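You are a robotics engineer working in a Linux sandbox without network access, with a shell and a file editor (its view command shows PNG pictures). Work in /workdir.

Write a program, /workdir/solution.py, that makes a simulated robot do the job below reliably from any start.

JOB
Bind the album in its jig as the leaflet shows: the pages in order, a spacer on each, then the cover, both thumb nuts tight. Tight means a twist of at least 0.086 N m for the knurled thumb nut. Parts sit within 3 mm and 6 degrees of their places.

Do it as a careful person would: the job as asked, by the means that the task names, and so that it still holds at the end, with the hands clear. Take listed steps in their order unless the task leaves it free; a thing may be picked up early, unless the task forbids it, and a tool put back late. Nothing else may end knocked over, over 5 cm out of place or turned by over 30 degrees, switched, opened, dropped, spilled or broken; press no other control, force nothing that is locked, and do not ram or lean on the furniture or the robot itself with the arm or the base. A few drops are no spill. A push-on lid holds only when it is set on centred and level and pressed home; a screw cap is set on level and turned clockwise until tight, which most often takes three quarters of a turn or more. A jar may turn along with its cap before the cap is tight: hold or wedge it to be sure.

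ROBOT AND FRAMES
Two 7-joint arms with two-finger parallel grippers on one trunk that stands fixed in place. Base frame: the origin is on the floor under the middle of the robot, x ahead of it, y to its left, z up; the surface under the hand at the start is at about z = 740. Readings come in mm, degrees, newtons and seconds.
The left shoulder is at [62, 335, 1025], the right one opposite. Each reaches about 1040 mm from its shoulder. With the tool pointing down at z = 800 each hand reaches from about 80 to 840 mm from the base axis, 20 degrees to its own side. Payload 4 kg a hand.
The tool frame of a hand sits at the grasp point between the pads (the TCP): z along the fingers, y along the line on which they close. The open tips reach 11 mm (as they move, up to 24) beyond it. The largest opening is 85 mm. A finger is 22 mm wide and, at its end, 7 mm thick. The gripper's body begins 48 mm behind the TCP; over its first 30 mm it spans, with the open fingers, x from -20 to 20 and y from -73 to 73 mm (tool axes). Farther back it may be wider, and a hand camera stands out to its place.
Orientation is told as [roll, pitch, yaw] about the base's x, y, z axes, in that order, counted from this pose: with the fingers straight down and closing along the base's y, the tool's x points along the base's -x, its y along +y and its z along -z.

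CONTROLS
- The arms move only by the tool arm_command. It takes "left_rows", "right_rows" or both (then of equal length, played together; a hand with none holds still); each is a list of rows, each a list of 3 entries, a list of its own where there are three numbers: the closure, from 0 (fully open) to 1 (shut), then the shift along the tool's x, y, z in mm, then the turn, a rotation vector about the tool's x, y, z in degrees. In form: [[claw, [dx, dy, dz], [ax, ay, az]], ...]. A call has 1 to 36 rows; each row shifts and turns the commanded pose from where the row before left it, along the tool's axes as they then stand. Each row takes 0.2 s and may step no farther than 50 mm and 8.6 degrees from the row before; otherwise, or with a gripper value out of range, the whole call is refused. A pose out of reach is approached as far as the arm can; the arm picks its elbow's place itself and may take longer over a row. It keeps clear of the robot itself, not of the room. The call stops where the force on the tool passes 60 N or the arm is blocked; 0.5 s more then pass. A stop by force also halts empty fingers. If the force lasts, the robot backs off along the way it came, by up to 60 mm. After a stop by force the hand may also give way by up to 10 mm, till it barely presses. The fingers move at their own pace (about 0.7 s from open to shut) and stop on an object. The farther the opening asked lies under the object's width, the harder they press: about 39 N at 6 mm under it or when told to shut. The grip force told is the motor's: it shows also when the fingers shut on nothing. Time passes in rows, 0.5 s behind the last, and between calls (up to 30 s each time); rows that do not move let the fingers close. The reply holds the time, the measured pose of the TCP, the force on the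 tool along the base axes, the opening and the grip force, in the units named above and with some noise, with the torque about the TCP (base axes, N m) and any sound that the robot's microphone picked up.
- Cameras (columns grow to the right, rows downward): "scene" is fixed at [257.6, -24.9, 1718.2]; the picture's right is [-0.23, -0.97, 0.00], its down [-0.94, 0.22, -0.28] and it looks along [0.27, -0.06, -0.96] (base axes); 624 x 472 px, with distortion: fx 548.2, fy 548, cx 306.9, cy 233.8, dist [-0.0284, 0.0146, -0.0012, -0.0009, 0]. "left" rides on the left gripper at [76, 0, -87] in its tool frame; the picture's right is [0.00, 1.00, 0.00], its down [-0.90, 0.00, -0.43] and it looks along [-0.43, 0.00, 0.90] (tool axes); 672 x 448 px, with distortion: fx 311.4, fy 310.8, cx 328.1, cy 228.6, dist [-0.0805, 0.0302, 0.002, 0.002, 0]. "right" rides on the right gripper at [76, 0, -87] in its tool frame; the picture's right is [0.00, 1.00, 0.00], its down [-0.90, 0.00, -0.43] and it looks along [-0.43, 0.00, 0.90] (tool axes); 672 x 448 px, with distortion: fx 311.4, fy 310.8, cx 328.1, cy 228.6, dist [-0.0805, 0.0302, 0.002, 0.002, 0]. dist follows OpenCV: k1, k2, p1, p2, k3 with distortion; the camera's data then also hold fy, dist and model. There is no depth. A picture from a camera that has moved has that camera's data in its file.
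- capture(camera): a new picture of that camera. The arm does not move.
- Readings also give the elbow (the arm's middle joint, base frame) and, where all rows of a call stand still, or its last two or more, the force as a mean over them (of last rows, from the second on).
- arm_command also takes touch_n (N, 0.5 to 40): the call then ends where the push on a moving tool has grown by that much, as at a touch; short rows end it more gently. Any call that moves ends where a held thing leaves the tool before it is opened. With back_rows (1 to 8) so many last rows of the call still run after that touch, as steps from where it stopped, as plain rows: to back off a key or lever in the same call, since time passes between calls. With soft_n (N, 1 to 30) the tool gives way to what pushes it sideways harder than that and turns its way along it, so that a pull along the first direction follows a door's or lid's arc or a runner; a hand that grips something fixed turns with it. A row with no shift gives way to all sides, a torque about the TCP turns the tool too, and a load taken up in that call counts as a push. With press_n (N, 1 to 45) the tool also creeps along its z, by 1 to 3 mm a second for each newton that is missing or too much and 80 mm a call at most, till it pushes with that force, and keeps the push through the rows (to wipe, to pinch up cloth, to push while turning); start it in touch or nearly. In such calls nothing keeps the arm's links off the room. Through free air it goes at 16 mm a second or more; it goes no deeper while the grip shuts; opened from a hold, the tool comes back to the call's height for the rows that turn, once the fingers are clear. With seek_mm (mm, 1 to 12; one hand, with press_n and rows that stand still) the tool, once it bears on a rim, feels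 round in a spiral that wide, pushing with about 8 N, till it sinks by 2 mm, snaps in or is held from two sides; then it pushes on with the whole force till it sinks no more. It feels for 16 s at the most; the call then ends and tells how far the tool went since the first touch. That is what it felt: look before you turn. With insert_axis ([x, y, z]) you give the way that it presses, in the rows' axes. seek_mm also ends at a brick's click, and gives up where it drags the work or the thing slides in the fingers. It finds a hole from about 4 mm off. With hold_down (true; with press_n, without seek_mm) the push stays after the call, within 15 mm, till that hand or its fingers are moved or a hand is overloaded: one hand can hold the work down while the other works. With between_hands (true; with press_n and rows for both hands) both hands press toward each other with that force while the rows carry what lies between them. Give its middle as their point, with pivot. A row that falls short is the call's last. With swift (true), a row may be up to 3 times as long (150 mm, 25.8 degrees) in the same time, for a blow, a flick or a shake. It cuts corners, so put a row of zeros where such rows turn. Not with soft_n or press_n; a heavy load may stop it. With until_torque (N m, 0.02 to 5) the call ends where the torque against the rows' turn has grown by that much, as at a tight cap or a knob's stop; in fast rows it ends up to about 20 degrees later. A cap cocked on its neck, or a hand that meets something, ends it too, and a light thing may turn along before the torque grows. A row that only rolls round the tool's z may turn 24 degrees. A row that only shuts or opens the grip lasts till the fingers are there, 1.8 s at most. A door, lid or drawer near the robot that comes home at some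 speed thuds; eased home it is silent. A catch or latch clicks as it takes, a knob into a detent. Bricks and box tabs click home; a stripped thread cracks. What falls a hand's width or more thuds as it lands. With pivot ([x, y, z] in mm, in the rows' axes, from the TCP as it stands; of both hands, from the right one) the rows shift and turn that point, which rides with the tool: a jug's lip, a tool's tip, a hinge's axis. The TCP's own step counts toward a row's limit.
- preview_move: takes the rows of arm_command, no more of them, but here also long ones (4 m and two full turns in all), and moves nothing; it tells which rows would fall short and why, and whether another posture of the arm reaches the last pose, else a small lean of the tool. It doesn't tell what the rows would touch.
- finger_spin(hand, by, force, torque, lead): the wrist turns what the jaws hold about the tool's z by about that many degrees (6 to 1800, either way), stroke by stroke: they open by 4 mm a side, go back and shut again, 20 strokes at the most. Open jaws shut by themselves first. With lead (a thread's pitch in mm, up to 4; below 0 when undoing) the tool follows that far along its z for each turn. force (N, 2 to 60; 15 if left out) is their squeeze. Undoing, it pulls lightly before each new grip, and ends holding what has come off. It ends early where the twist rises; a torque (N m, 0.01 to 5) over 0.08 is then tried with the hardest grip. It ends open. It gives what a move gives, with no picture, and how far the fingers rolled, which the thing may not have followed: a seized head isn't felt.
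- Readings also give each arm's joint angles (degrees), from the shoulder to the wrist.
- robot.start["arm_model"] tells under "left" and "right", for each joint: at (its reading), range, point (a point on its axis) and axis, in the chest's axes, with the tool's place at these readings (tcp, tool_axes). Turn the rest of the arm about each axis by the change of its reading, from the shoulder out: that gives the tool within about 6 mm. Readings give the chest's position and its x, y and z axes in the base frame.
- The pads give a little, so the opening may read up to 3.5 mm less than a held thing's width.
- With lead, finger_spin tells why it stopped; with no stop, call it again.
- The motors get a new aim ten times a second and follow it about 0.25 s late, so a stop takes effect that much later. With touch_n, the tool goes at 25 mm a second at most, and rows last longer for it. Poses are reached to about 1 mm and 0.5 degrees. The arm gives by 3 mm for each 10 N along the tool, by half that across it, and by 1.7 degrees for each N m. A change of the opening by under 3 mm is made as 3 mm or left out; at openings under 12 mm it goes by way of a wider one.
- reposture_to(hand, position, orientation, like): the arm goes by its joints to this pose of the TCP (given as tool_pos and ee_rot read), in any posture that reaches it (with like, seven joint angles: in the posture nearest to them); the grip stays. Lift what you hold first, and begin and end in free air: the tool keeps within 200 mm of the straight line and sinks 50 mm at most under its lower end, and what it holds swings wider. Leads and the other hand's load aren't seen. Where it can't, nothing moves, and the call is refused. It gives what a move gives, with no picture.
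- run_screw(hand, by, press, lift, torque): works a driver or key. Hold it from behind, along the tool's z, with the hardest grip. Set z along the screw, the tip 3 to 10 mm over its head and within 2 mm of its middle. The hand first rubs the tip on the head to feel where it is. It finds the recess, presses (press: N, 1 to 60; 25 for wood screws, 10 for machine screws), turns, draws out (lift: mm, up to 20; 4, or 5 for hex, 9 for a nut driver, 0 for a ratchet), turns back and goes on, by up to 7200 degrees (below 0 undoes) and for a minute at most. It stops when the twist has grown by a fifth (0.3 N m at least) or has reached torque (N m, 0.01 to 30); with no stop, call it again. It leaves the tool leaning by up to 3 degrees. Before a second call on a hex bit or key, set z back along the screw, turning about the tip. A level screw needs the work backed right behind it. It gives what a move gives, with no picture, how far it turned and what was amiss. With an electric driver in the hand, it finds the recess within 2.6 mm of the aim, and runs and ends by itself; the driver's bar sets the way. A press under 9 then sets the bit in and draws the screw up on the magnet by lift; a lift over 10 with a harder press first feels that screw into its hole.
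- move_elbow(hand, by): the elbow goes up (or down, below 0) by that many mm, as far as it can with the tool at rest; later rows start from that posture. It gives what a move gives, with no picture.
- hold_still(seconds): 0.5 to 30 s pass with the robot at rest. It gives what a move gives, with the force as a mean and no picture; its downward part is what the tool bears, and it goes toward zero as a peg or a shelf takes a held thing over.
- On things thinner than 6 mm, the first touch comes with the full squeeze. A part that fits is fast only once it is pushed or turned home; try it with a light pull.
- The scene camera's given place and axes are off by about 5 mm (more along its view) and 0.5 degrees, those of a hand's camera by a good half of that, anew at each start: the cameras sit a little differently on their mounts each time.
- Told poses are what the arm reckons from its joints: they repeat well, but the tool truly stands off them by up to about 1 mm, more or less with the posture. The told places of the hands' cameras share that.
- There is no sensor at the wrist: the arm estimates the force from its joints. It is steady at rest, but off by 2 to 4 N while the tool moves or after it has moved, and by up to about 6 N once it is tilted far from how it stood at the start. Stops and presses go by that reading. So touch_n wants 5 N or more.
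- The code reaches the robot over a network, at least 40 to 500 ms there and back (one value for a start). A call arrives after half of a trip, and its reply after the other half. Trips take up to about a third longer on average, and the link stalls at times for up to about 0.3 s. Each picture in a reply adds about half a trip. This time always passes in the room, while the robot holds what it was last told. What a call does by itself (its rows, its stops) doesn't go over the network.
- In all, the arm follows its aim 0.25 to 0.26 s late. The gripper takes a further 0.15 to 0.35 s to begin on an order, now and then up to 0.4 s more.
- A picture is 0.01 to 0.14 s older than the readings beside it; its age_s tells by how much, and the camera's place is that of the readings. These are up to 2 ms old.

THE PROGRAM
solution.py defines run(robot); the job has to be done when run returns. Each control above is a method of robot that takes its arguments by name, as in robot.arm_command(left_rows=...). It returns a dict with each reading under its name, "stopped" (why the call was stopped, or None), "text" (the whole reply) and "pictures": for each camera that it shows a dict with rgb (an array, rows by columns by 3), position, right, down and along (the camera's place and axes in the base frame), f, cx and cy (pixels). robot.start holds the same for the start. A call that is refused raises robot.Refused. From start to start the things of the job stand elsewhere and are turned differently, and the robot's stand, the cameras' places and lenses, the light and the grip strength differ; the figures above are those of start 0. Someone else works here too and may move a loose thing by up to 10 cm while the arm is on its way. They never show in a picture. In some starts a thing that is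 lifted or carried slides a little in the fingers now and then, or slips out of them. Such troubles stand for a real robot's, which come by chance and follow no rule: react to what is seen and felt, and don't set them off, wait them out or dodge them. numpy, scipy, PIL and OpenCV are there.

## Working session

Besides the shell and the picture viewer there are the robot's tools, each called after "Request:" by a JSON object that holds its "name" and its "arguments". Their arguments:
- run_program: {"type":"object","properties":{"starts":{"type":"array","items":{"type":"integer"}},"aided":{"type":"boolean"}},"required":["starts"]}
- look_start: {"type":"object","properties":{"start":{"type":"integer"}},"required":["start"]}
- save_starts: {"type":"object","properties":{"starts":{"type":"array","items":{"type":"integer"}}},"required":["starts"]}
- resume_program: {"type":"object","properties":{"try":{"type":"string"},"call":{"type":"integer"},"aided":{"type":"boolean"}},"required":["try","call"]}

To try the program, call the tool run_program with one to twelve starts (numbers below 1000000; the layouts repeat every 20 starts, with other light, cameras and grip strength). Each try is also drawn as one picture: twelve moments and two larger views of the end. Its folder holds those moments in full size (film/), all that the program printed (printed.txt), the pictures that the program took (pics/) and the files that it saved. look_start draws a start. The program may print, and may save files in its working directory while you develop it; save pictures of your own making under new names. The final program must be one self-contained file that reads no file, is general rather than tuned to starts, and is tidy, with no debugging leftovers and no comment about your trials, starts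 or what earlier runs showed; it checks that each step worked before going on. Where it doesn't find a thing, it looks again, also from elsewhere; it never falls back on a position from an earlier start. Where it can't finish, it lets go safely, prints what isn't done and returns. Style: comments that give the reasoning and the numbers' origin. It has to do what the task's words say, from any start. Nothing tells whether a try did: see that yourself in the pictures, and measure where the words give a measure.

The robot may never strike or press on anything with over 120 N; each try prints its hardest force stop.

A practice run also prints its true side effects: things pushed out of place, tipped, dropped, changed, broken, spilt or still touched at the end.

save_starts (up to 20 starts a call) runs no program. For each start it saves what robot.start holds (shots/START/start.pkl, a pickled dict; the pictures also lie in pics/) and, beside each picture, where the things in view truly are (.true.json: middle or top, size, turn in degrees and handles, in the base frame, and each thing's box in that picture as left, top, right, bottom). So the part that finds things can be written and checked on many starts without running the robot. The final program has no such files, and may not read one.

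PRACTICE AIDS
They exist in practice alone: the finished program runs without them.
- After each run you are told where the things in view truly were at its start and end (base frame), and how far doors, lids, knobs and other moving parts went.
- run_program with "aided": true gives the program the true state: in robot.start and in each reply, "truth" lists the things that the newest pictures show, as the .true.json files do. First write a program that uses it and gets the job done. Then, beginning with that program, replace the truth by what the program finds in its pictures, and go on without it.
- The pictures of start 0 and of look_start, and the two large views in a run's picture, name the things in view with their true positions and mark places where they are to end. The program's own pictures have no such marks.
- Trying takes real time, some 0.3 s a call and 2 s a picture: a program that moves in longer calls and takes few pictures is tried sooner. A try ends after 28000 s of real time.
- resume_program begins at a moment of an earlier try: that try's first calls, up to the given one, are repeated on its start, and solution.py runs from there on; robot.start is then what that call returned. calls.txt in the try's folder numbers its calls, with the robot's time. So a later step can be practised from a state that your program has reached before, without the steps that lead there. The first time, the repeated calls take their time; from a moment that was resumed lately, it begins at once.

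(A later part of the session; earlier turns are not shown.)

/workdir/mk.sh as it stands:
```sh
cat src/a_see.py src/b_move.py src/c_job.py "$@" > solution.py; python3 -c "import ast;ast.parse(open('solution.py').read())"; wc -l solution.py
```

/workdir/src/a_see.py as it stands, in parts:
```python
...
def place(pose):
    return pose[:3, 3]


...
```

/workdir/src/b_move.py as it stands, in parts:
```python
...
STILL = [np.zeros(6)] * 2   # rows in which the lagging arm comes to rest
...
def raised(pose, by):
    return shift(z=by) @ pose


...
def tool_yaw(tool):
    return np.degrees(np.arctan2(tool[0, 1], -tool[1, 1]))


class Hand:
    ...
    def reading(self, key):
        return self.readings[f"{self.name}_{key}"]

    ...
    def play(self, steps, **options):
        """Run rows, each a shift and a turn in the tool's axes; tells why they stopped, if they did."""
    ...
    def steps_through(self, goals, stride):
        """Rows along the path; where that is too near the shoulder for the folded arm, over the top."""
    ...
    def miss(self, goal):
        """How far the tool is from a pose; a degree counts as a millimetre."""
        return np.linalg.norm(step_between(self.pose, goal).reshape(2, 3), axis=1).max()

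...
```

```bash
cd /workdir && cut -c1-200 runs/021_start109/trace.txt | grep -v -E "^   (fit|blob|look|calib)" | sed -e 's/stopped in row \([0-9]*\) (right hand): the force on the tool changed by as much as was asked; the/touch \1/' | grep -v -E "thread_on|see_in_hand|pick_part|stack \(|is_home" | cut -c1-170
```

```text
   stop right touch 9  [519.6, -128.8, 783.7] [1.3, -0.4, 2.6] [-0.15, 0.39, -0.01] 0.0
50 feel_height ([ 519.79 -129.05  760.  ] 765.01 750.01) -> 759.66
50 find_jig  -> True
58 survey  -> None
65 inspect_part (pink page [ 521.56 -324.24  759.56    0.      0.      0.  ]) -> ([ 519.59 -328.15  760.25    0.39   -0.12    1.6 ])
   stop right touch 10 [520.7, -127.8, 793.0] [1.1, -1.1, -0.5] [-0.11, 0.26, 0.04] 53.9
86 inspect_part (pink page [ 519.73 -110.05  761.66    0.03    0.02    0.23]) -> ([ 520.02 -109.31  762.44    0.57   -0.19    0.41])
   stop right touch 6  [519.9, -109.7, 785.8] [0.8, -0.6, 4.8] [-0.12, 0.21, -0.01] 0.0
93 feel_height ([ 519.73 -110.05  759.66] 762.44 761.66 6.00) -> 761.78
96 inspect_part (spacer [520.05  68.75 759.77   0.     0.     0.  ]) -> ([519.43  67.85 761.18  -0.28  -0.11   0.02])
   stop right touch 9  [519.4, -109.1, 797.9] [1.1, -1.6, 1.7] [0.38, 0.32, -0.03] 16.1
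116 inspect_part (spacer [ 519.73 -110.05  764.66    0.03    0.02    0.23]) -> ([ 520.45 -109.32  766.12    1.01   -1.04    0.29])
   stop right touch 6  [520.4, -109.6, 788.5] [0.5, -1.1, 4.5] [0.02, 0.16, 0.01] 0.0
123 feel_height ([ 519.73 -110.05  759.66] 766.12 764.66 6.00) -> 764.46
125 inspect_part (green page [520.05 166.75 759.77   0.     0.     0.  ]) -> ([520.35 164.43 760.04   0.49  -0.08  -1.88])
   stop right touch 5  [520.0, -131.8, 799.1] [-0.3, -1.2, 0.6] [0.01, 0.12, 0.06] 62.0
160 inspect_part (green page [ 519.73 -110.05  766.66    0.03    0.02    0.23]) -> ([ 519.76 -109.04  766.91    0.23    0.04    0.21])
   stop right touch 6  [520.8, -110.7, 790.7] [1.4, -0.4, 3.0] [-0.02, 0.2, 0.02] 0.0
168 feel_height ([ 519.73 -110.05  759.66] 766.91 766.66 6.00) -> 766.63
171 inspect_part (spacer [ 521.56 -425.24  759.56    0.      0.      0.  ]) -> ([ 520.39 -427.23  761.39   -0.23   -0.49    0.13])
193 inspect_part (spacer [ 519.73 -110.05  769.66    0.03    0.02    0.23]) -> ([ 520.2  -109.78  769.05   -0.48    0.93   -0.27])
   stop right touch 6  [519.6, -109.9, 793.3] [-0.1, 0.0, 2.6] [-0.24, 0.22, -0.02] 0.0
200 feel_height ([ 519.73 -110.05  759.66] 769.66 769.66 6.00) -> 769.23
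203 inspect_part (yellow page [520.05  19.75 759.77   0.     0.     0.  ]) -> ([519.38  17.73 760.07   0.47  -0.15   1.12])
   stop right touch 8  [520.3, -128.1, 794.5] [-0.2, -1.3, 2.7] [0.23, 0.12, -0.02] 53.9
225 inspect_part (yellow page [ 519.73 -110.05  771.66    0.03    0.02    0.23]) -> ([ 520.31 -109.59  780.12   11.39    0.19    0.67])
   stop right touch 10 [520.2, -109.6, 795.3] [1.9, -0.7, 4.1] [0.03, 0.29, 0.01] 0.0
233 feel_height ([ 519.73 -110.05  759.66] 780.12 771.66 6.00) -> 771.23
235 inspect_part (spacer [520.05 221.75 759.77   0.     0.     0.  ]) -> ([519.75 220.53 761.33   0.2   -0.42   0.27])
259 inspect_part (spacer [ 519.73 -110.05  774.66    0.03    0.02    0.23]) -> ([ 520.06 -109.33  774.77    3.16    0.7     0.69])
   stop right touch 6  [519.8, -109.4, 798.3] [1.0, -0.8, 2.5] [0.08, 0.4, -0.02] 0.0
267 feel_height ([ 519.73 -110.05  759.66] 774.77 774.66 6.00) -> 774.27
268 inspect_part (cover [ 521.56 -232.24  759.56    0.      0.      0.  ]) -> ([ 520.14 -234.99  760.64    0.16   -0.04   -0.86])
290 inspect_part (cover [ 519.73 -110.05  777.66    0.03    0.02    0.23]) -> ([ 519.75 -108.93  778.38    1.43   -0.06    0.32])
   stop right touch 6  [519.9, -109.9, 801.3] [1.8, 0.6, 3.2] [-0.21, 0.38, 0.17] 0.0
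298 feel_height ([ 519.73 -110.05  759.66] 778.38 777.66 6.00) -> 777.25
304 inspect_nut (nut [ 306.56 -224.24  753.56    0.      0.      0.  ]) -> ([ 305.55 -223.53  750.77  125.57    3.68 -125.57])
316 pick_nut  -> 0 ['load', '[  6.23   0.    16.25   0.03 -90.1   -0.28]']
331 lay_down  -> None
331 fasten  -> False
340 inspect_nut (nut [ 384.44 -213.3   766.85  106.83  107.67  -33.45]) -> ([ 384.97 -218.9   754.75  180.      0.      0.  ])
351 pick_nut  -> -15 ['load', '[ 1.37  0.   22.36 11.91 11.79 89.25]']
   MOVE FAILED the right arm did not get there (out of reach) goal [ 385.2  -230.58  832.4   -94.15  -94.15  -49.01] at [ 388.4  -226.6   834.8   -98.87  -98.2   -42.93] 
357 lay_down RAISED the right arm did not get there (out of reach)
357 fasten RAISED the right arm did not get there (out of reach)
   stop right stopped in row 12 (right hand): the held thing left the tool; the commanded pose is now th [385.7, -350.9, 877.3] [1.0, -0.7, 2.4] [0.2, 0.12, -0.09] 10.5
   MOVE FAILED the fingers do not hold it goal [ 385.68 -350.58  786.9   179.9     0.16    0.16] at [ 385.7  -350.9   877.3   179.8     0.16    0.  ] miss 90.4 [-11.3, 17
373 lay_down RAISED the fingers do not hold it
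380 inspect_nut (nut [ 387.07 -350.98  757.66 -119.59  118.94  -15.93]) -> ([ 435.03 -358.32  757.31    0.      0.      0.  ])
385 inspect_nut (nut [ 435.03 -358.32  757.31    0.      0.      0.  ]) -> ([ 435.12 -359.08  757.04    0.      0.      0.  ])
395 pick_nut  -> 0 ['load', '[ -0.21   0.    20.06 179.9   -0.    -0.78]']
   stop right touch 6  [520.2, -109.9, 806.1] [0.6, -2.6, 4.7] [0.43, 0.15, 0.0] 18.0
402 gauge_nut  -> None ['load', '[  -0.56    0.     22.64  -46.8  -173.78    0.  ]']
   stop right touch 6  [555.3, -109.5, 811.4] [0.2, -0.7, 2.7] [-0.09, 0.06, 0.01] 18.0
411 set_nut_on_post  -> 782.77 ['load', '[  -0.56    0.     22.64  -46.8  -173.78    0.  ]']
522 run_down (36.00 782.77) -> None
   stop right the twist at the wrist rose to the torque asked for [556.0, -109.8, 804.2] [0.8, 0.2, 0.8] [-0.03, 0.15, -0.14] 27.3
567 tighten (36.00) -> True
   stop right touch 9  [555.6, -109.8, 813.5] [-0.4, -0.6, 2.7] [-0.03, -0.01, 0.03] 0.0
575 feel_height ([ 555.73 -109.92  785.65] 797.66 789.66) -> 789.47
575 fasten  -> True
580 inspect_nut (nut [ 408.56 -436.24  753.56    0.      0.      0.  ]) -> ([ 407.51 -435.09  756.46    0.      0.      0.  ])
588 pick_nut RAISED the fingers do not hold it
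588 fasten RAISED the fingers do not hold it
594 inspect_nut (nut [ 407.65 -435.09  757.66    0.     -0.1    -0.  ]) -> ([ 337.06 -375.85  755.09    0.      0.      0.  ])
599 inspect_nut (nut [ 337.06 -375.85  755.09    0.      0.      0.  ]) -> ([ 337.11 -375.82  756.86    0.      0.      0.  ])
610 pick_nut  -> 0 ['load', '[  0.09   0.    20.04 173.84  46.42  -0.19]']
   stop right touch 6  [520.0, -109.5, 806.7] [1.1, -0.4, 2.0] [0.09, 0.22, 0.15] 17.7
617 gauge_nut  -> None ['load', '[  -0.99    0.     23.03  -46.58 -173.86    0.5 ]']
   stop right touch 6  [482.7, -109.9, 811.6] [1.4, 0.5, 3.1] [-0.1, 0.21, -0.04] 17.7
622 set_nut_on_post  -> 782.56 ['load', '[  -0.99    0.     23.03  -46.58 -173.86    0.5 ]']
730 run_down (-36.00 782.56) -> None
   stop right the twist at the wrist rose to the torque asked for [484.2, -110.1, 804.7] [1.1, -0.7, 0.4] [0.0, 0.22, -0.16] 28.5
778 tighten (-36.00) -> True
   stop right touch 10 [483.6, -110.6, 813.7] [1.1, -1.0, 2.9] [0.12, 0.23, -0.03] 0.0
786 feel_height ([ 483.73 -110.21  785.67] 797.66 789.66) -> 789.66
786 fasten  -> True
   stop right the twist at the wrist rose to the torque asked for [555.3, -110.2, 804.5] [1.6, -0.9, 0.1] [-0.03, 0.18, -0.16] 27.3
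812 tighten (36.00) -> True
817 leave  -> None
real s 1141.8620002269745
```

```bash
cd /workdir && cut -c1-260 runs/021_start106/trace.txt | grep -v -E "^   (fit|blob)" | sed -e 's/stopped in row \([0-9]*\) (right hand): the force on the tool changed by as much as was asked; the/touch \1/' | grep -v -E "thread_on|stack \(|is_home" | cut -c1-150 | awk 'NR<135' | grep -v "look .* right"
```

```text
   calib [670.3  -60.22 760.02   0.01  -0.01   0.09] 0.93 [-1.7  -3.42  3.19  0.12 -0.08  0.  ]
   stop right touch 9  [670.5, -79.1, 783.9] [-0.9, 0.0, 2.2] [0.05, -0.24, 0.06] 0.0
48 feel_height ([670.33 -79.22 760.02] 765.02 750.02) -> 759.85
   calib [670.31 -60.23 759.87   0.02  -0.02   0.09] 0.92 [-1.69 -3.47  3.3   0.12 -0.08  0.  ]
48 find_jig  -> True
57 survey  -> None
65 inspect_part (pink page [ 671.64 -277.31  759.77    0.      0.      0.  ]) -> ([ 670.1  -278.35  760.5    -0.15   -0.21    1.6 ])
74 pick_part  -> right ['load', '[   0.03  -19.     13.44 -179.8    -0.31    0.31]']
74 see_in_hand  -> None ['load', '[ -1.57 -19.26  15.09 179.79  -0.19  -0.93]']
77 see_in_hand  -> None ['load', '[ -1.65 -19.23  15.05 179.82  -0.24  -1.03]']
90 inspect_part (pink page [670.31 -60.23 761.87   0.02  -0.02   0.09]) -> ([670.61 -60.29 762.25  -0.13  -0.16   0.27])
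   stop right touch 6  [671.1, -60.1, 785.4] [-1.6, -0.7, 1.5] [0.01, -0.27, 0.19] 0.0
96 feel_height ([670.31 -60.23 759.87] 762.25 761.87 6.00) -> 761.32
98 inspect_part (spacer [671.05 118.69 759.93   0.     0.     0.  ]) -> ([670.29 117.69 761.5   -0.99  -0.2    0.08])
107 pick_part  -> right ['load', '[  -1.63    0.     19.94 -177.22    0.44  -31.25]']
107 see_in_hand  -> None ['load', '[  -3.19   -0.19   21.04 -177.31    0.72  -30.69]']
110 see_in_hand  -> None ['load', '[  -3.2    -0.18   20.72 -177.28    0.64  -30.18]']
   stop right touch 6  [666.5, -60.5, 807.7] [-0.3, -0.7, -0.1] [-0.07, -0.07, 0.12] 16.0
119 see_in_hand  -> None ['load', '[ -3.21  -0.2   21.16 177.21  -0.58  30.63]']
   stop right touch 9  [666.8, -59.9, 801.6] [-1.3, 0.8, 2.8] [-0.36, -0.29, 0.13] 16.0
132 inspect_part (spacer [670.31 -60.23 764.87   0.02  -0.02   0.09]) -> ([671.57 -59.77 766.21   1.5   -0.41  -0.42])
141 feel_height RAISED nothing was felt where something should be
141 stack RAISED nothing was felt where something should be
142 inspect_part (spacer [671.57 -59.77 766.21   1.5   -0.41  -0.42]) -> ([671.41 -60.08 766.38   0.46  -0.46  -0.37])
   stop right touch 6  [670.4, -60.3, 788.3] [-1.3, -0.7, 2.5] [0.01, -0.23, 0.03] 0.0
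150 feel_height ([670.31 -60.23 759.87] 766.38 764.87 6.00) -> 764.25
   look 16 left [34, 64, -8, 43, 16, 64, -42]
   look 17 left [29, 57, -10, 52, 17, 63, -40]
   calib [670.31 -60.23 759.87   0.02  -0.02   0.09] 0.65 [ 3.58 -0.49 -1.65  0.    0.23 -0.03]
162 calibrate_left  -> None
   look 18 left [8, 47, -11, 78, 16, 45, -26]
165 inspect_part (green page [671.05 213.69 759.93   0.     0.     0.  ]) -> ([670.62 214.9  760.25   0.19  -0.45  -1.97])
174 pick_part  -> left ['load', '[ -1.01 -23.    14.33 178.83  -0.48  18.95]']
   look 19 left [7, 49, -12, 80, 18, 42, -25]
174 see_in_hand  -> None ['load', '[  -1.26  -22.9    13.86 -178.79   -0.15  -18.36]']
   look 20 left [35, 65, -8, 41, 15, 64, -42]
178 see_in_hand  -> None ['load', '[  -1.28  -22.9    13.83 -178.79   -0.18  -18.3 ]']
197 inspect_part (green page [670.31 -60.23 766.87   0.02  -0.02   0.09]) -> ([670.88 -60.72 767.48  -0.76  -0.15  -0.  ])
205 feel_height RAISED nothing was felt where something should be
205 stack RAISED nothing was felt where something should be
208 inspect_part (green page [670.88 -60.72 767.48  -0.76  -0.15  -0.  ]) -> ([670.55 -60.74 767.56   0.02  -0.17  -0.02])
216 feel_height RAISED nothing was felt where something should be
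216 stack RAISED nothing was felt where something should be
218 inspect_part (green page [670.55 -60.74 767.56   0.02  -0.17  -0.02]) -> ([670.83 -60.53 767.59  -0.25  -0.46   0.02])
226 feel_height RAISED nothing was felt where something should be
226 stack RAISED nothing was felt where something should be
229 inspect_part (green page [670.83 -60.53 767.59  -0.25  -0.46   0.02]) -> ([670.93 -60.68 767.4   -0.08  -0.27  -0.03])
237 feel_height RAISED nothing was felt where something should be
237 stack RAISED nothing was felt where something should be
238 inspect_part (green page [670.93 -60.68 767.4   -0.08  -0.27  -0.03]) -> ([670.68 -60.66 767.44  -0.91  -0.25   0.01])
246 feel_height RAISED nothing was felt where something should be
246 stack RAISED nothing was felt where something should be
248 inspect_part (green page [670.68 -60.66 767.44  -0.91  -0.25   0.01]) -> ([670.62 -60.8  767.32  -0.11  -0.28   0.03])
   stop right touch 6  [670.9, -60.2, 790.2] [0.8, -0.3, 1.6] [0.02, 0.19, 0.07] 0.0
255 feel_height ([670.31 -60.23 759.87] 767.32 766.87 6.00) -> 766.14
259 inspect_part (spacer [ 671.64 -378.31  759.77    0.      0.      0.  ]) -> ([ 671.08 -377.39  762.31   -0.26   -0.64    0.13])
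268 pick_part  -> right ['load', '[   0.01    0.     16.89 -179.9     0.04    0.16]']
268 see_in_hand  -> None ['load', '[  -1.18   -0.21   17.54 -179.61    0.75    0.99]']
271 see_in_hand  -> None ['load', '[  -0.97   -0.21   17.19 -179.81    0.64    1.27]']
284 inspect_part (spacer [670.31 -60.23 769.87   0.02  -0.02   0.09]) -> ([671.17 -59.68 770.63   0.55  -1.11  -0.04])
   stop right touch 6  [670.8, -60.3, 793.3] [-1.0, -0.8, 2.7] [-0.11, -0.1, 0.11] 0.0
292 feel_height ([670.31 -60.23 759.87] 770.63 769.87 6.00) -> 769.22
294 inspect_part (yellow page [671.05  66.69 759.93   0.     0.     0.  ]) -> ([670.06  67.54 760.7   -0.07  -0.29   1.05])
303 pick_part  -> right ['load', '[  -1.05  -19.     16.15 -178.98    0.08  -19.13]']
303 see_in_hand  -> None ['load', '[ -2.44 -19.22  16.61 178.55  -0.22  18.73]']
305 see_in_hand  -> None ['load', '[ -2.44 -19.22  16.55 178.64  -0.21  18.65]']
315 inspect_part (yellow page [670.31 -60.23 771.87   0.02  -0.02   0.09]) -> ([671.74 -60.09 772.75   0.03  -0.1   -0.49])
323 feel_height RAISED nothing was felt where something should be
323 stack RAISED nothing was felt where something should be
324 inspect_part (yellow page [671.74 -60.09 772.75   0.03  -0.1   -0.49]) -> ([672.03 -60.03 772.34  -0.3   -0.24  -0.49])
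   stop right touch 6  [669.9, -60.0, 795.1] [-0.5, 0.0, 3.0] [-0.03, -0.13, -0.01] 0.0
331 feel_height ([670.31 -60.23 759.87] 772.34 771.87 6.00) -> 771.06
   look 36 left [4, 45, -4, 82, 6, 41, -11]
341 inspect_part (spacer [671.05 268.69 759.93   0.     0.     0.  ]) -> ([669.75 271.12 761.92   1.    -0.91   0.05])
350 pick_part  -> left ['load', '[  -0.56    0.     19.19 -178.91    0.08  -18.8 ]']
   look 37 left [4, 46, -4, 83, 6, 39, -10]
350 see_in_hand  -> None ['load', '[  -1.02    0.1    19.68 -178.67    0.04  -18.14]']
   look 38 left [36, 62, 2, 47, 5, 62, -37]
353 see_in_hand  -> None ['load', '[  -0.99    0.13   19.64 -178.47   -0.    -18.03]']
369 inspect_part (spacer [670.31 -60.23 774.87   0.02  -0.02   0.09]) -> ([670.68 -60.16 776.58   0.86  -1.28   0.04])
378 feel_height RAISED nothing was felt where something should be
378 stack RAISED nothing was felt where something should be
380 inspect_part (spacer [670.68 -60.16 776.58   0.86  -1.28   0.04]) -> ([670.85 -59.99 778.17  -0.75   1.59   0.09])
388 feel_height RAISED nothing was felt where something should be
388 stack RAISED nothing was felt where something should be
391 inspect_part (spacer [670.85 -59.99 778.17  -0.75   1.59   0.09]) -> ([670.35 -60.35 777.2   -0.42  -1.74   0.26])
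   stop right touch 6  [670.6, -60.3, 797.9] [-0.1, 0.0, 1.7] [-0.05, -0.05, 0.11] 0.0
399 feel_height ([670.31 -60.23 759.87] 777.20 774.87 6.00) -> 773.86
402 inspect_part (cover [ 671.64 -185.31  759.77    0.      0.      0.  ]) -> ([ 670.61 -185.38  761.39   -0.06   -0.26   -0.93])
411 pick_part  -> right ['load', '[  0.27 -19.    12.91 180.    -0.26  -0.16]']
411 see_in_hand  -> None ['load', '[ -0.26 -19.22  13.19 179.64  -0.1   -0.22]']
413 see_in_hand  -> None ['load', '[ -0.29 -19.19  13.1  179.79  -0.1   -0.31]']
424 inspect_part (cover [670.31 -60.23 777.87   0.02  -0.02   0.09]) -> ([670.84 -60.37 778.05  -0.08  -0.31   0.03])
432 feel_height RAISED nothing was felt where something should be
432 stack RAISED nothing was felt where something should be
```

```bash
cd /workdir && cut -c1-260 runs/021_start106/trace.txt | grep -v -E "^   (fit)" | sed -e 's/stopped in row \([0-9]*\) (right hand): the force on the tool changed by as much as was asked; the/touch \1/' | awk '/inspect_nut/{f=1} f' | cut -c1-170 | head -50; tail -1 runs/021_start106/trace.txt; grep -n "MOVE FAILED" runs/021_start109/trace.txt | cut -c1-330
```

```text
454 inspect_nut (nut [584.05  77.69 753.93   0.     0.     0.  ]) -> ([583.22  78.57 756.89   0.     0.     0.  ])
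461 pick_nut RAISED the fingers do not hold it
461 fasten RAISED the fingers do not hold it
   look 50 right [47, 47, 3, 75, 7, 49, -49]
   look 51 right [41, 42, 3, 87, 8, 43, -44]
   blob None
   blob None
   blob [577.21 168.67 757.87] 19.6 17.0 97
   blob [576.83 166.21 757.87] 24.1 17.0 93
   blob [576.82 171.92 751.5 ] 20.2 17.7 98
   blob [576.41 171.92 751.5 ] 24.8 17.6 93
467 inspect_nut (nut [583.65  78.09 757.87  -0.2   -0.1    0.3 ]) -> ([576.82 171.92 751.5    0.     0.     0.  ])
   look 52 right [53, 57, 4, 55, 6, 62, -53]
   look 53 right [49, 49, 4, 72, 6, 52, -50]
   blob [576.8  169.51 751.5 ] 17.9 17.8 73
   blob [576.79 171.69 751.5 ] 18.9 17.8 96
   blob [577.   169.68 756.89] 17.4 17.3 68
   blob [576.91 169.59 756.89] 18.3 17.2 95
471 inspect_nut (nut [576.82 171.92 751.5    0.     0.     0.  ]) -> ([576.99 169.68 756.66   0.     0.     0.  ])
480 pick_nut  -> 15 ['load', '[ -1.28   0.    22.16 178.3   -0.43  23.47]']
   stop right touch 9  [535.0, 139.5, 778.1] [-0.1, -0.6, 0.7] [-0.03, 0.02, 0.08] 17.6
490 lay_down  -> None
490 fasten  -> False
   look 54 right [55, 50, 5, 71, 6, 53, -55]
   look 55 right [50, 43, 5, 84, 6, 46, -51]
   blob [539.42 139.78 756.37] 17.5 17.3 66
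   blob [539.72 140.   756.37] 18.4 17.4 94
   blob [539.46 139.66 756.93] 17.4 17.2 86
   blob [539.71 139.82 756.93] 18.5 17.3 96
494 inspect_nut (nut [539.53 139.29 756.37  -0.68  -0.1   -0.08]) -> ([539.47 139.66 757.32   0.     0.     0.  ])
503 pick_nut  -> 0 ['load', '[ -0.15   0.    19.08 173.72  46.87  -0.19]']
   stop right touch 7  [670.8, -60.1, 805.5] [-0.1, -0.8, 2.8] [0.03, -0.06, 0.15] 18.5
   look 56 right [14, 66, -30, 47, 28, 73, 114]
   blob [671.35 -60.47 783.87] 25.3 16.5 154
510 gauge_nut  -> None ['load', '[ -1.09   0.    21.62  46.54 173.59   0.08]']
   stop right touch 6  [705.9, -59.9, 810.7] [-1.3, -0.3, 2.6] [-0.01, 0.05, 0.02] 18.5
516 set_nut_on_post  -> 783.07 ['load', '[ -1.09   0.    21.62  46.54 173.59   0.08]']
537 run_down RAISED the fingers do not hold it
537 fasten RAISED the fingers do not hold it
   look 57 right [22, 50, -10, 70, 16, 51, -37]
   look 58 right [15, 47, -10, 77, 16, 47, -31]
   blob [704.97 -59.54 757.87] 23.7 22.0 -177
   blob [705.28 -44.62 757.87] 26.5 22.8 87
   blob [705.85 -59.48 788.5 ] 19.6 18.0 -176
   blob [706.22 -59.43 788.5 ] 21.6 18.8 87
546 inspect_nut (nut [706.44 -60.4  757.87  -0.05  -0.09   0.  ]) -> ([705.85 -59.48 788.62   0.     0.     0.  ])
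   stop right touch 9  [706.5, -60.0, 817.6] [0.1, 0.1, 4.0] [-0.1, 0.0, -0.11] 0.0
553 feel_height ([706.31 -60.18 785.88] 797.87 789.87) -> 793.55
570 run_down RAISED the fingers do not hold it
570 fasten RAISED the fingers do not hold it
real s 966.8065285682678
179:   MOVE FAILED the right arm did not get there (out of reach) goal [ 385.2  -230.58  832.4   -94.15  -94.15  -49.01] at [ 388.4  -226.6   834.8   -98.87  -98.2   -42.93] miss 7.1 [-176.1, -47.0, -139.4, 123.4, -65.5, 80.9, 175.2]
183:   MOVE FAILED the fingers do not hold it goal [ 385.68 -350.58  786.9   179.9     0.16    0.16] at [ 385.7  -350.9   877.3   179.8     0.16    0.  ] miss 90.4 [-11.3, 17.5, -9.3, 122.5, 4.7, 40.3, -1.1]
```

View /workdir/runs/021_start109/film.png

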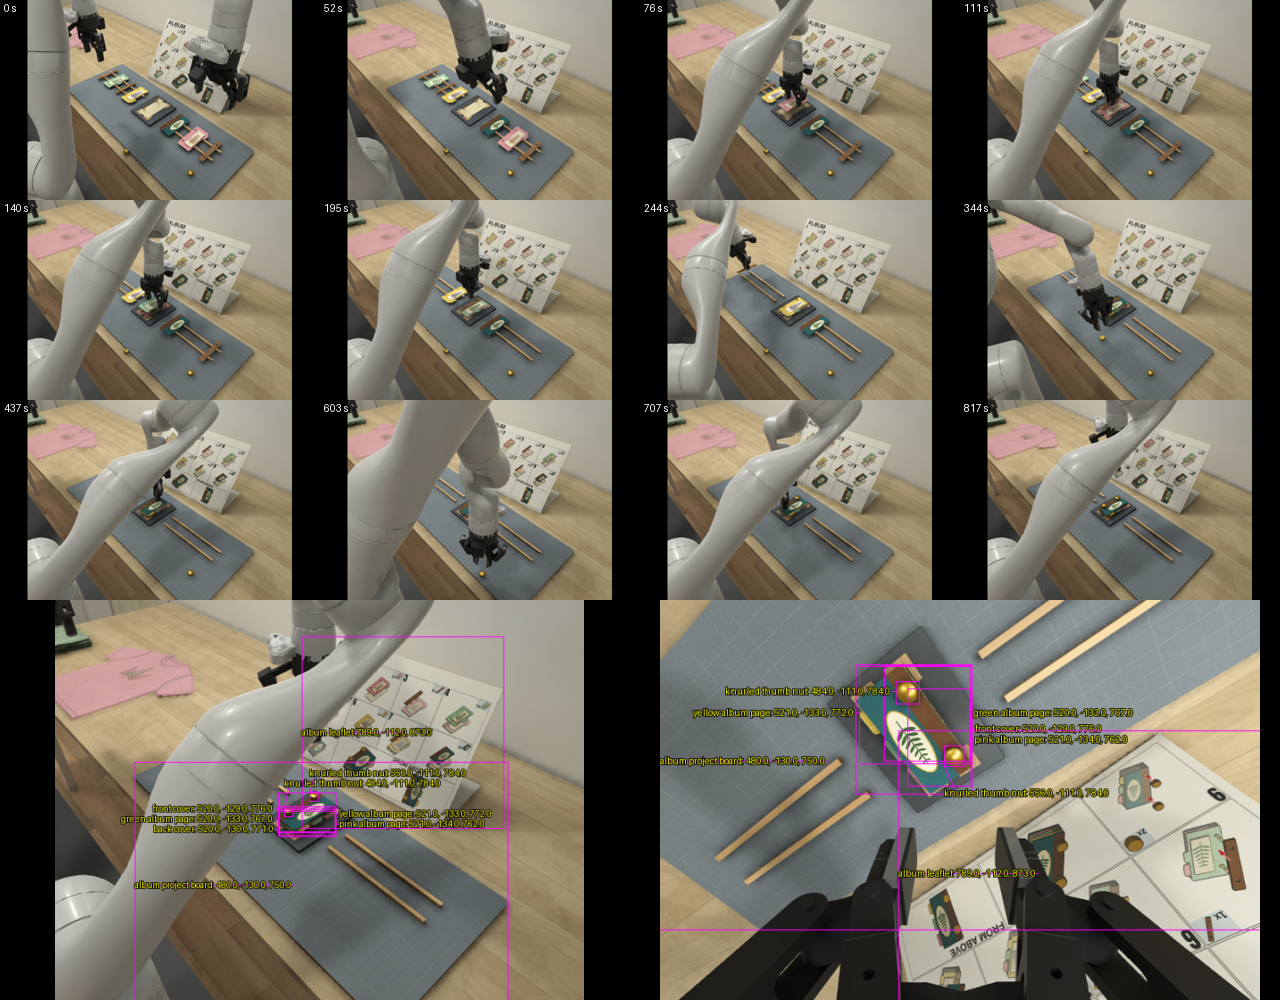

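```bash
cd /workdir && awk '$2>409 && $2<445 || $2>520 && $2<570' runs/021_start109/calls.txt | tr '\n' ';'; echo; awk '$2>514 && $2<540' runs/021_start106/calls.txt | tr '\n' ';'; cat > dev/e13.py <<'EOF'

np.set_printoptions(precision=1, suppress=True, linewidth=200)
def run(robot):
    R = dict(robot.start); R.update(robot.capture(camera='right'))
    h = Hand(robot, 'right', R)
    def show(n): print(n, 't %.1f' % R['t'], place(h.pose), 'yaw %.1f' % tool_yaw(h.pose), h.reading('width'), h.reading('grip_force'), h.reading('ft_force'), h.reading('moment'), [round(q) for q in h.reading('joint angles')])
    show('start')
    g = h.pose
    for sq in (4, 8, 2):
        h.asked = 28; h.play(STILL); show('open')
        h.asked = 18 - sq; h.play(np.zeros((3, 6))); show('grip %d' % sq); h.play(STILL); show('later')
        h.play([(0, 0, .044, 0, 0, 20)] * 12); show('stroke')
        h.asked = 28; h.play(STILL); show('open')
        h.play([(0, 0, 0, 0, 0, -20)] * 12); show('back')
        h.play(STILL); show('still')
        g = raised(g, -.53)
        for i in range(2):
            h.play(h.steps_through([g], 12) + STILL); show('fix %.2f' % h.miss(g))
EOF
sh mk.sh dev/e13.py
```

```text
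243 409.2 s arm_command;244 411.1 s arm_command;245 415.1 s arm_command;246 416.4 s arm_command;247 420.0 s arm_command;248 421.6 s arm_command;249 422.8 s arm_command;250 424.0 s arm_command;251 425.2 s arm_command;252 426.8 s arm_command;253 430.5 s arm_command;254 431.9 s arm_command;255 435.8 s arm_command;256 437.0 s arm_command;257 438.2 s arm_command;258 439.4 s arm_command;259 440.6 s arm_command;260 442.4 s arm_command;298 520.6 s arm_command;299 521.6 s arm_command;300 525.3 s arm_command;301 526.5 s arm_command;302 527.7 s arm_command;303 528.9 s arm_command;304 530.1 s arm_command;305 539.5 s finger_spin;306 540.5 s arm_command;307 543.3 s arm_command;308 544.9 s arm_command;309 546.1 s arm_command;310 547.3 s arm_command;311 548.5 s arm_command;312 564.9 s finger_spin;313 565.9 s arm_command;314 567.3 s arm_command;
335 515.8 s arm_command;336 520.4 s arm_command;337 521.8 s arm_command;338 525.9 s arm_command;339 527.5 s arm_command;340 528.7 s arm_command;341 529.9 s arm_command;342 531.1 s arm_command;343 537.1 s arm_command;344 538.5 s arm_command;345 539.9 s arm_command;1310 solution.py
```

```bash
cd /workdir; ls; cat mk.sh; wc -l src/*; cat dev/e13.py; cat dev/debug.py
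```

```text
dev
mk.sh
pics
runs
shots
solution.py
src
start0
cat src/a_see.py src/b_move.py src/c_job.py "$@" > solution.py; python3 -c "import ast;ast.parse(open('solution.py').read())"; wc -l solution.py
  540 src/a_see.py
  164 src/b_move.py
  588 src/c_job.py
 1292 total

np.set_printoptions(precision=1, suppress=True, linewidth=200)
def run(robot):
    R = dict(robot.start); R.update(robot.capture(camera='right'))
    h = Hand(robot, 'right', R)
    def show(n): print(n, 't %.1f' % R['t'], place(h.pose), 'yaw %.1f' % tool_yaw(h.pose), h.reading('width'), h.reading('grip_force'), h.reading('ft_force'), h.reading('moment'), [round(q) for q in h.reading('joint angles')])
    show('start')
    g = h.pose
    for sq in (4, 8, 2):
        h.asked = 28; h.play(STILL); show('open')
        h.asked = 18 - sq; h.play(np.zeros((3, 6))); show('grip %d' % sq); h.play(STILL); show('later')
        h.play([(0, 0, .044, 0, 0, 20)] * 12); show('stroke')
        h.asked = 28; h.play(STILL); show('open')
        h.play([(0, 0, 0, 0, 0, -20)] * 12); show('back')
        h.play(STILL); show('still')
        g = raised(g, -.53)
        for i in range(2):
            h.play(h.steps_through([g], 12) + STILL); show('fix %.2f' % h.miss(g))


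# ======== development wrapper (not part of the final program)
import pickle, traceback, time as _time
np.set_printoptions(precision=2, suppress=True, linewidth=200)
LOG = []; JOB = []
def _six(T): return np.r_[place(T), Rotation.from_matrix(T[:3, :3]).as_rotvec(degrees=True)]
_out = open('trace.txt', 'w')
def say(*a): print(*a, file=_out, flush=True)
def _fmt(x):
    if isinstance(x, np.ndarray): return str(_six(x) if x.shape == (4, 4) else x)
    if isinstance(x, tuple): return '(' + ' '.join(_fmt(i) for i in x if not isinstance(i, View)) + ')'
    if isinstance(x, float): return '%.2f' % x
    return str(getattr(x, 'name', x if not isinstance(x, (View, list)) else ''))
def _wrap(cls, name, args=True):
    f = getattr(cls, name)
    def g(self, *a, **k):
        try: r = f(self, *a, **k)
        except Exception as e:
            say('%.0f' % JOB[0].right.readings['t'], name, 'RAISED', e); raise
        say('%.0f' % JOB[0].right.readings['t'], name, _fmt(a) if args else '', '->', _fmt(r), *(['load', _fmt(h.load)] for h in (JOB[0].left, JOB[0].right) if h.load is not None)); return r
    setattr(cls, name, g)
for _n in 'find_jig calibrate_left survey inspect_part inspect_nut pick_part see_in_hand thread_on_posts is_home feel_height stack pick_nut gauge_nut set_nut_on_post run_down tighten fasten lay_down check_album leave'.split():
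    if hasattr(Job, _n): _wrap(Job, _n, _n in ('inspect_part', 'inspect_nut', 'stack', 'feel_height', 'run_down', 'tighten'))
_note = Hand.note
def note(self, r):
    s = _note(self, r)
    if s: say('   stop', self.name, s[:90], self.reading('tool_pos'), self.reading('ft_force'), self.reading('moment'), self.reading('width'))
    return s
Hand.note = note
def look(self):
    r = self.robot.capture(camera=self.name); pic = r['pictures'][self.name]
    LOG.append(dict(t=self.readings['t'], hand=self.name, pic=pic, tool=self.pose, cit=self.camera_in_tool, load=self.load, width=self.reading('width'), mount=self.mount.copy(), truth=r.get('truth'),
                    jig=JOB[0].jig, n=len(JOB[0].stacked), by=traceback.extract_stack()[-2].name))
    say('   look', len(LOG) - 1, self.name, [round(q) for q in self.reading('joint angles')])
    return View(pic, self.camera_in_tool, self.reading('width'), self.mount)
Hand.look = look
_fit = fit
def fit(views, shape, *a, **k):
    r = _fit(views, shape, *a, **k)
    if k.get('calibrate'): say('   calib', _six(r[0]), '%.2f' % r[1], views[0].mount)
    else: say('   fit', shape.name, _six(r[0]), '%.2f' % r[1])
    return r
_blob = View.brass_blob
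def blob(self, near):
    b = _blob(self, near); say('   blob', b and '%s %.1f %.1f %.0f' % b); return b
View.brass_blob = blob
_move = Hand.move
def move(self, *goals, **k):
    t = self.readings['t']
    try: _move(self, *goals, **k)
    except Setback as e:
        say('   MOVE FAILED', e, 'goal', _six(goals[-1]), 'at', _six(self.pose), 'miss %.1f' % self.miss(goals[-1]), self.reading('joint angles')); raise
Hand.move = move
_init = Job.__init__
def init(self, robot): _init(self, robot); JOB.append(self)
Job.__init__ = init
_run = run
def run(robot):
    t0 = _time.time()
    try: _run(robot)
    finally:
        pickle.dump(LOG, open('log.pkl', 'wb')); say('real s', _time.time() - t0)
```

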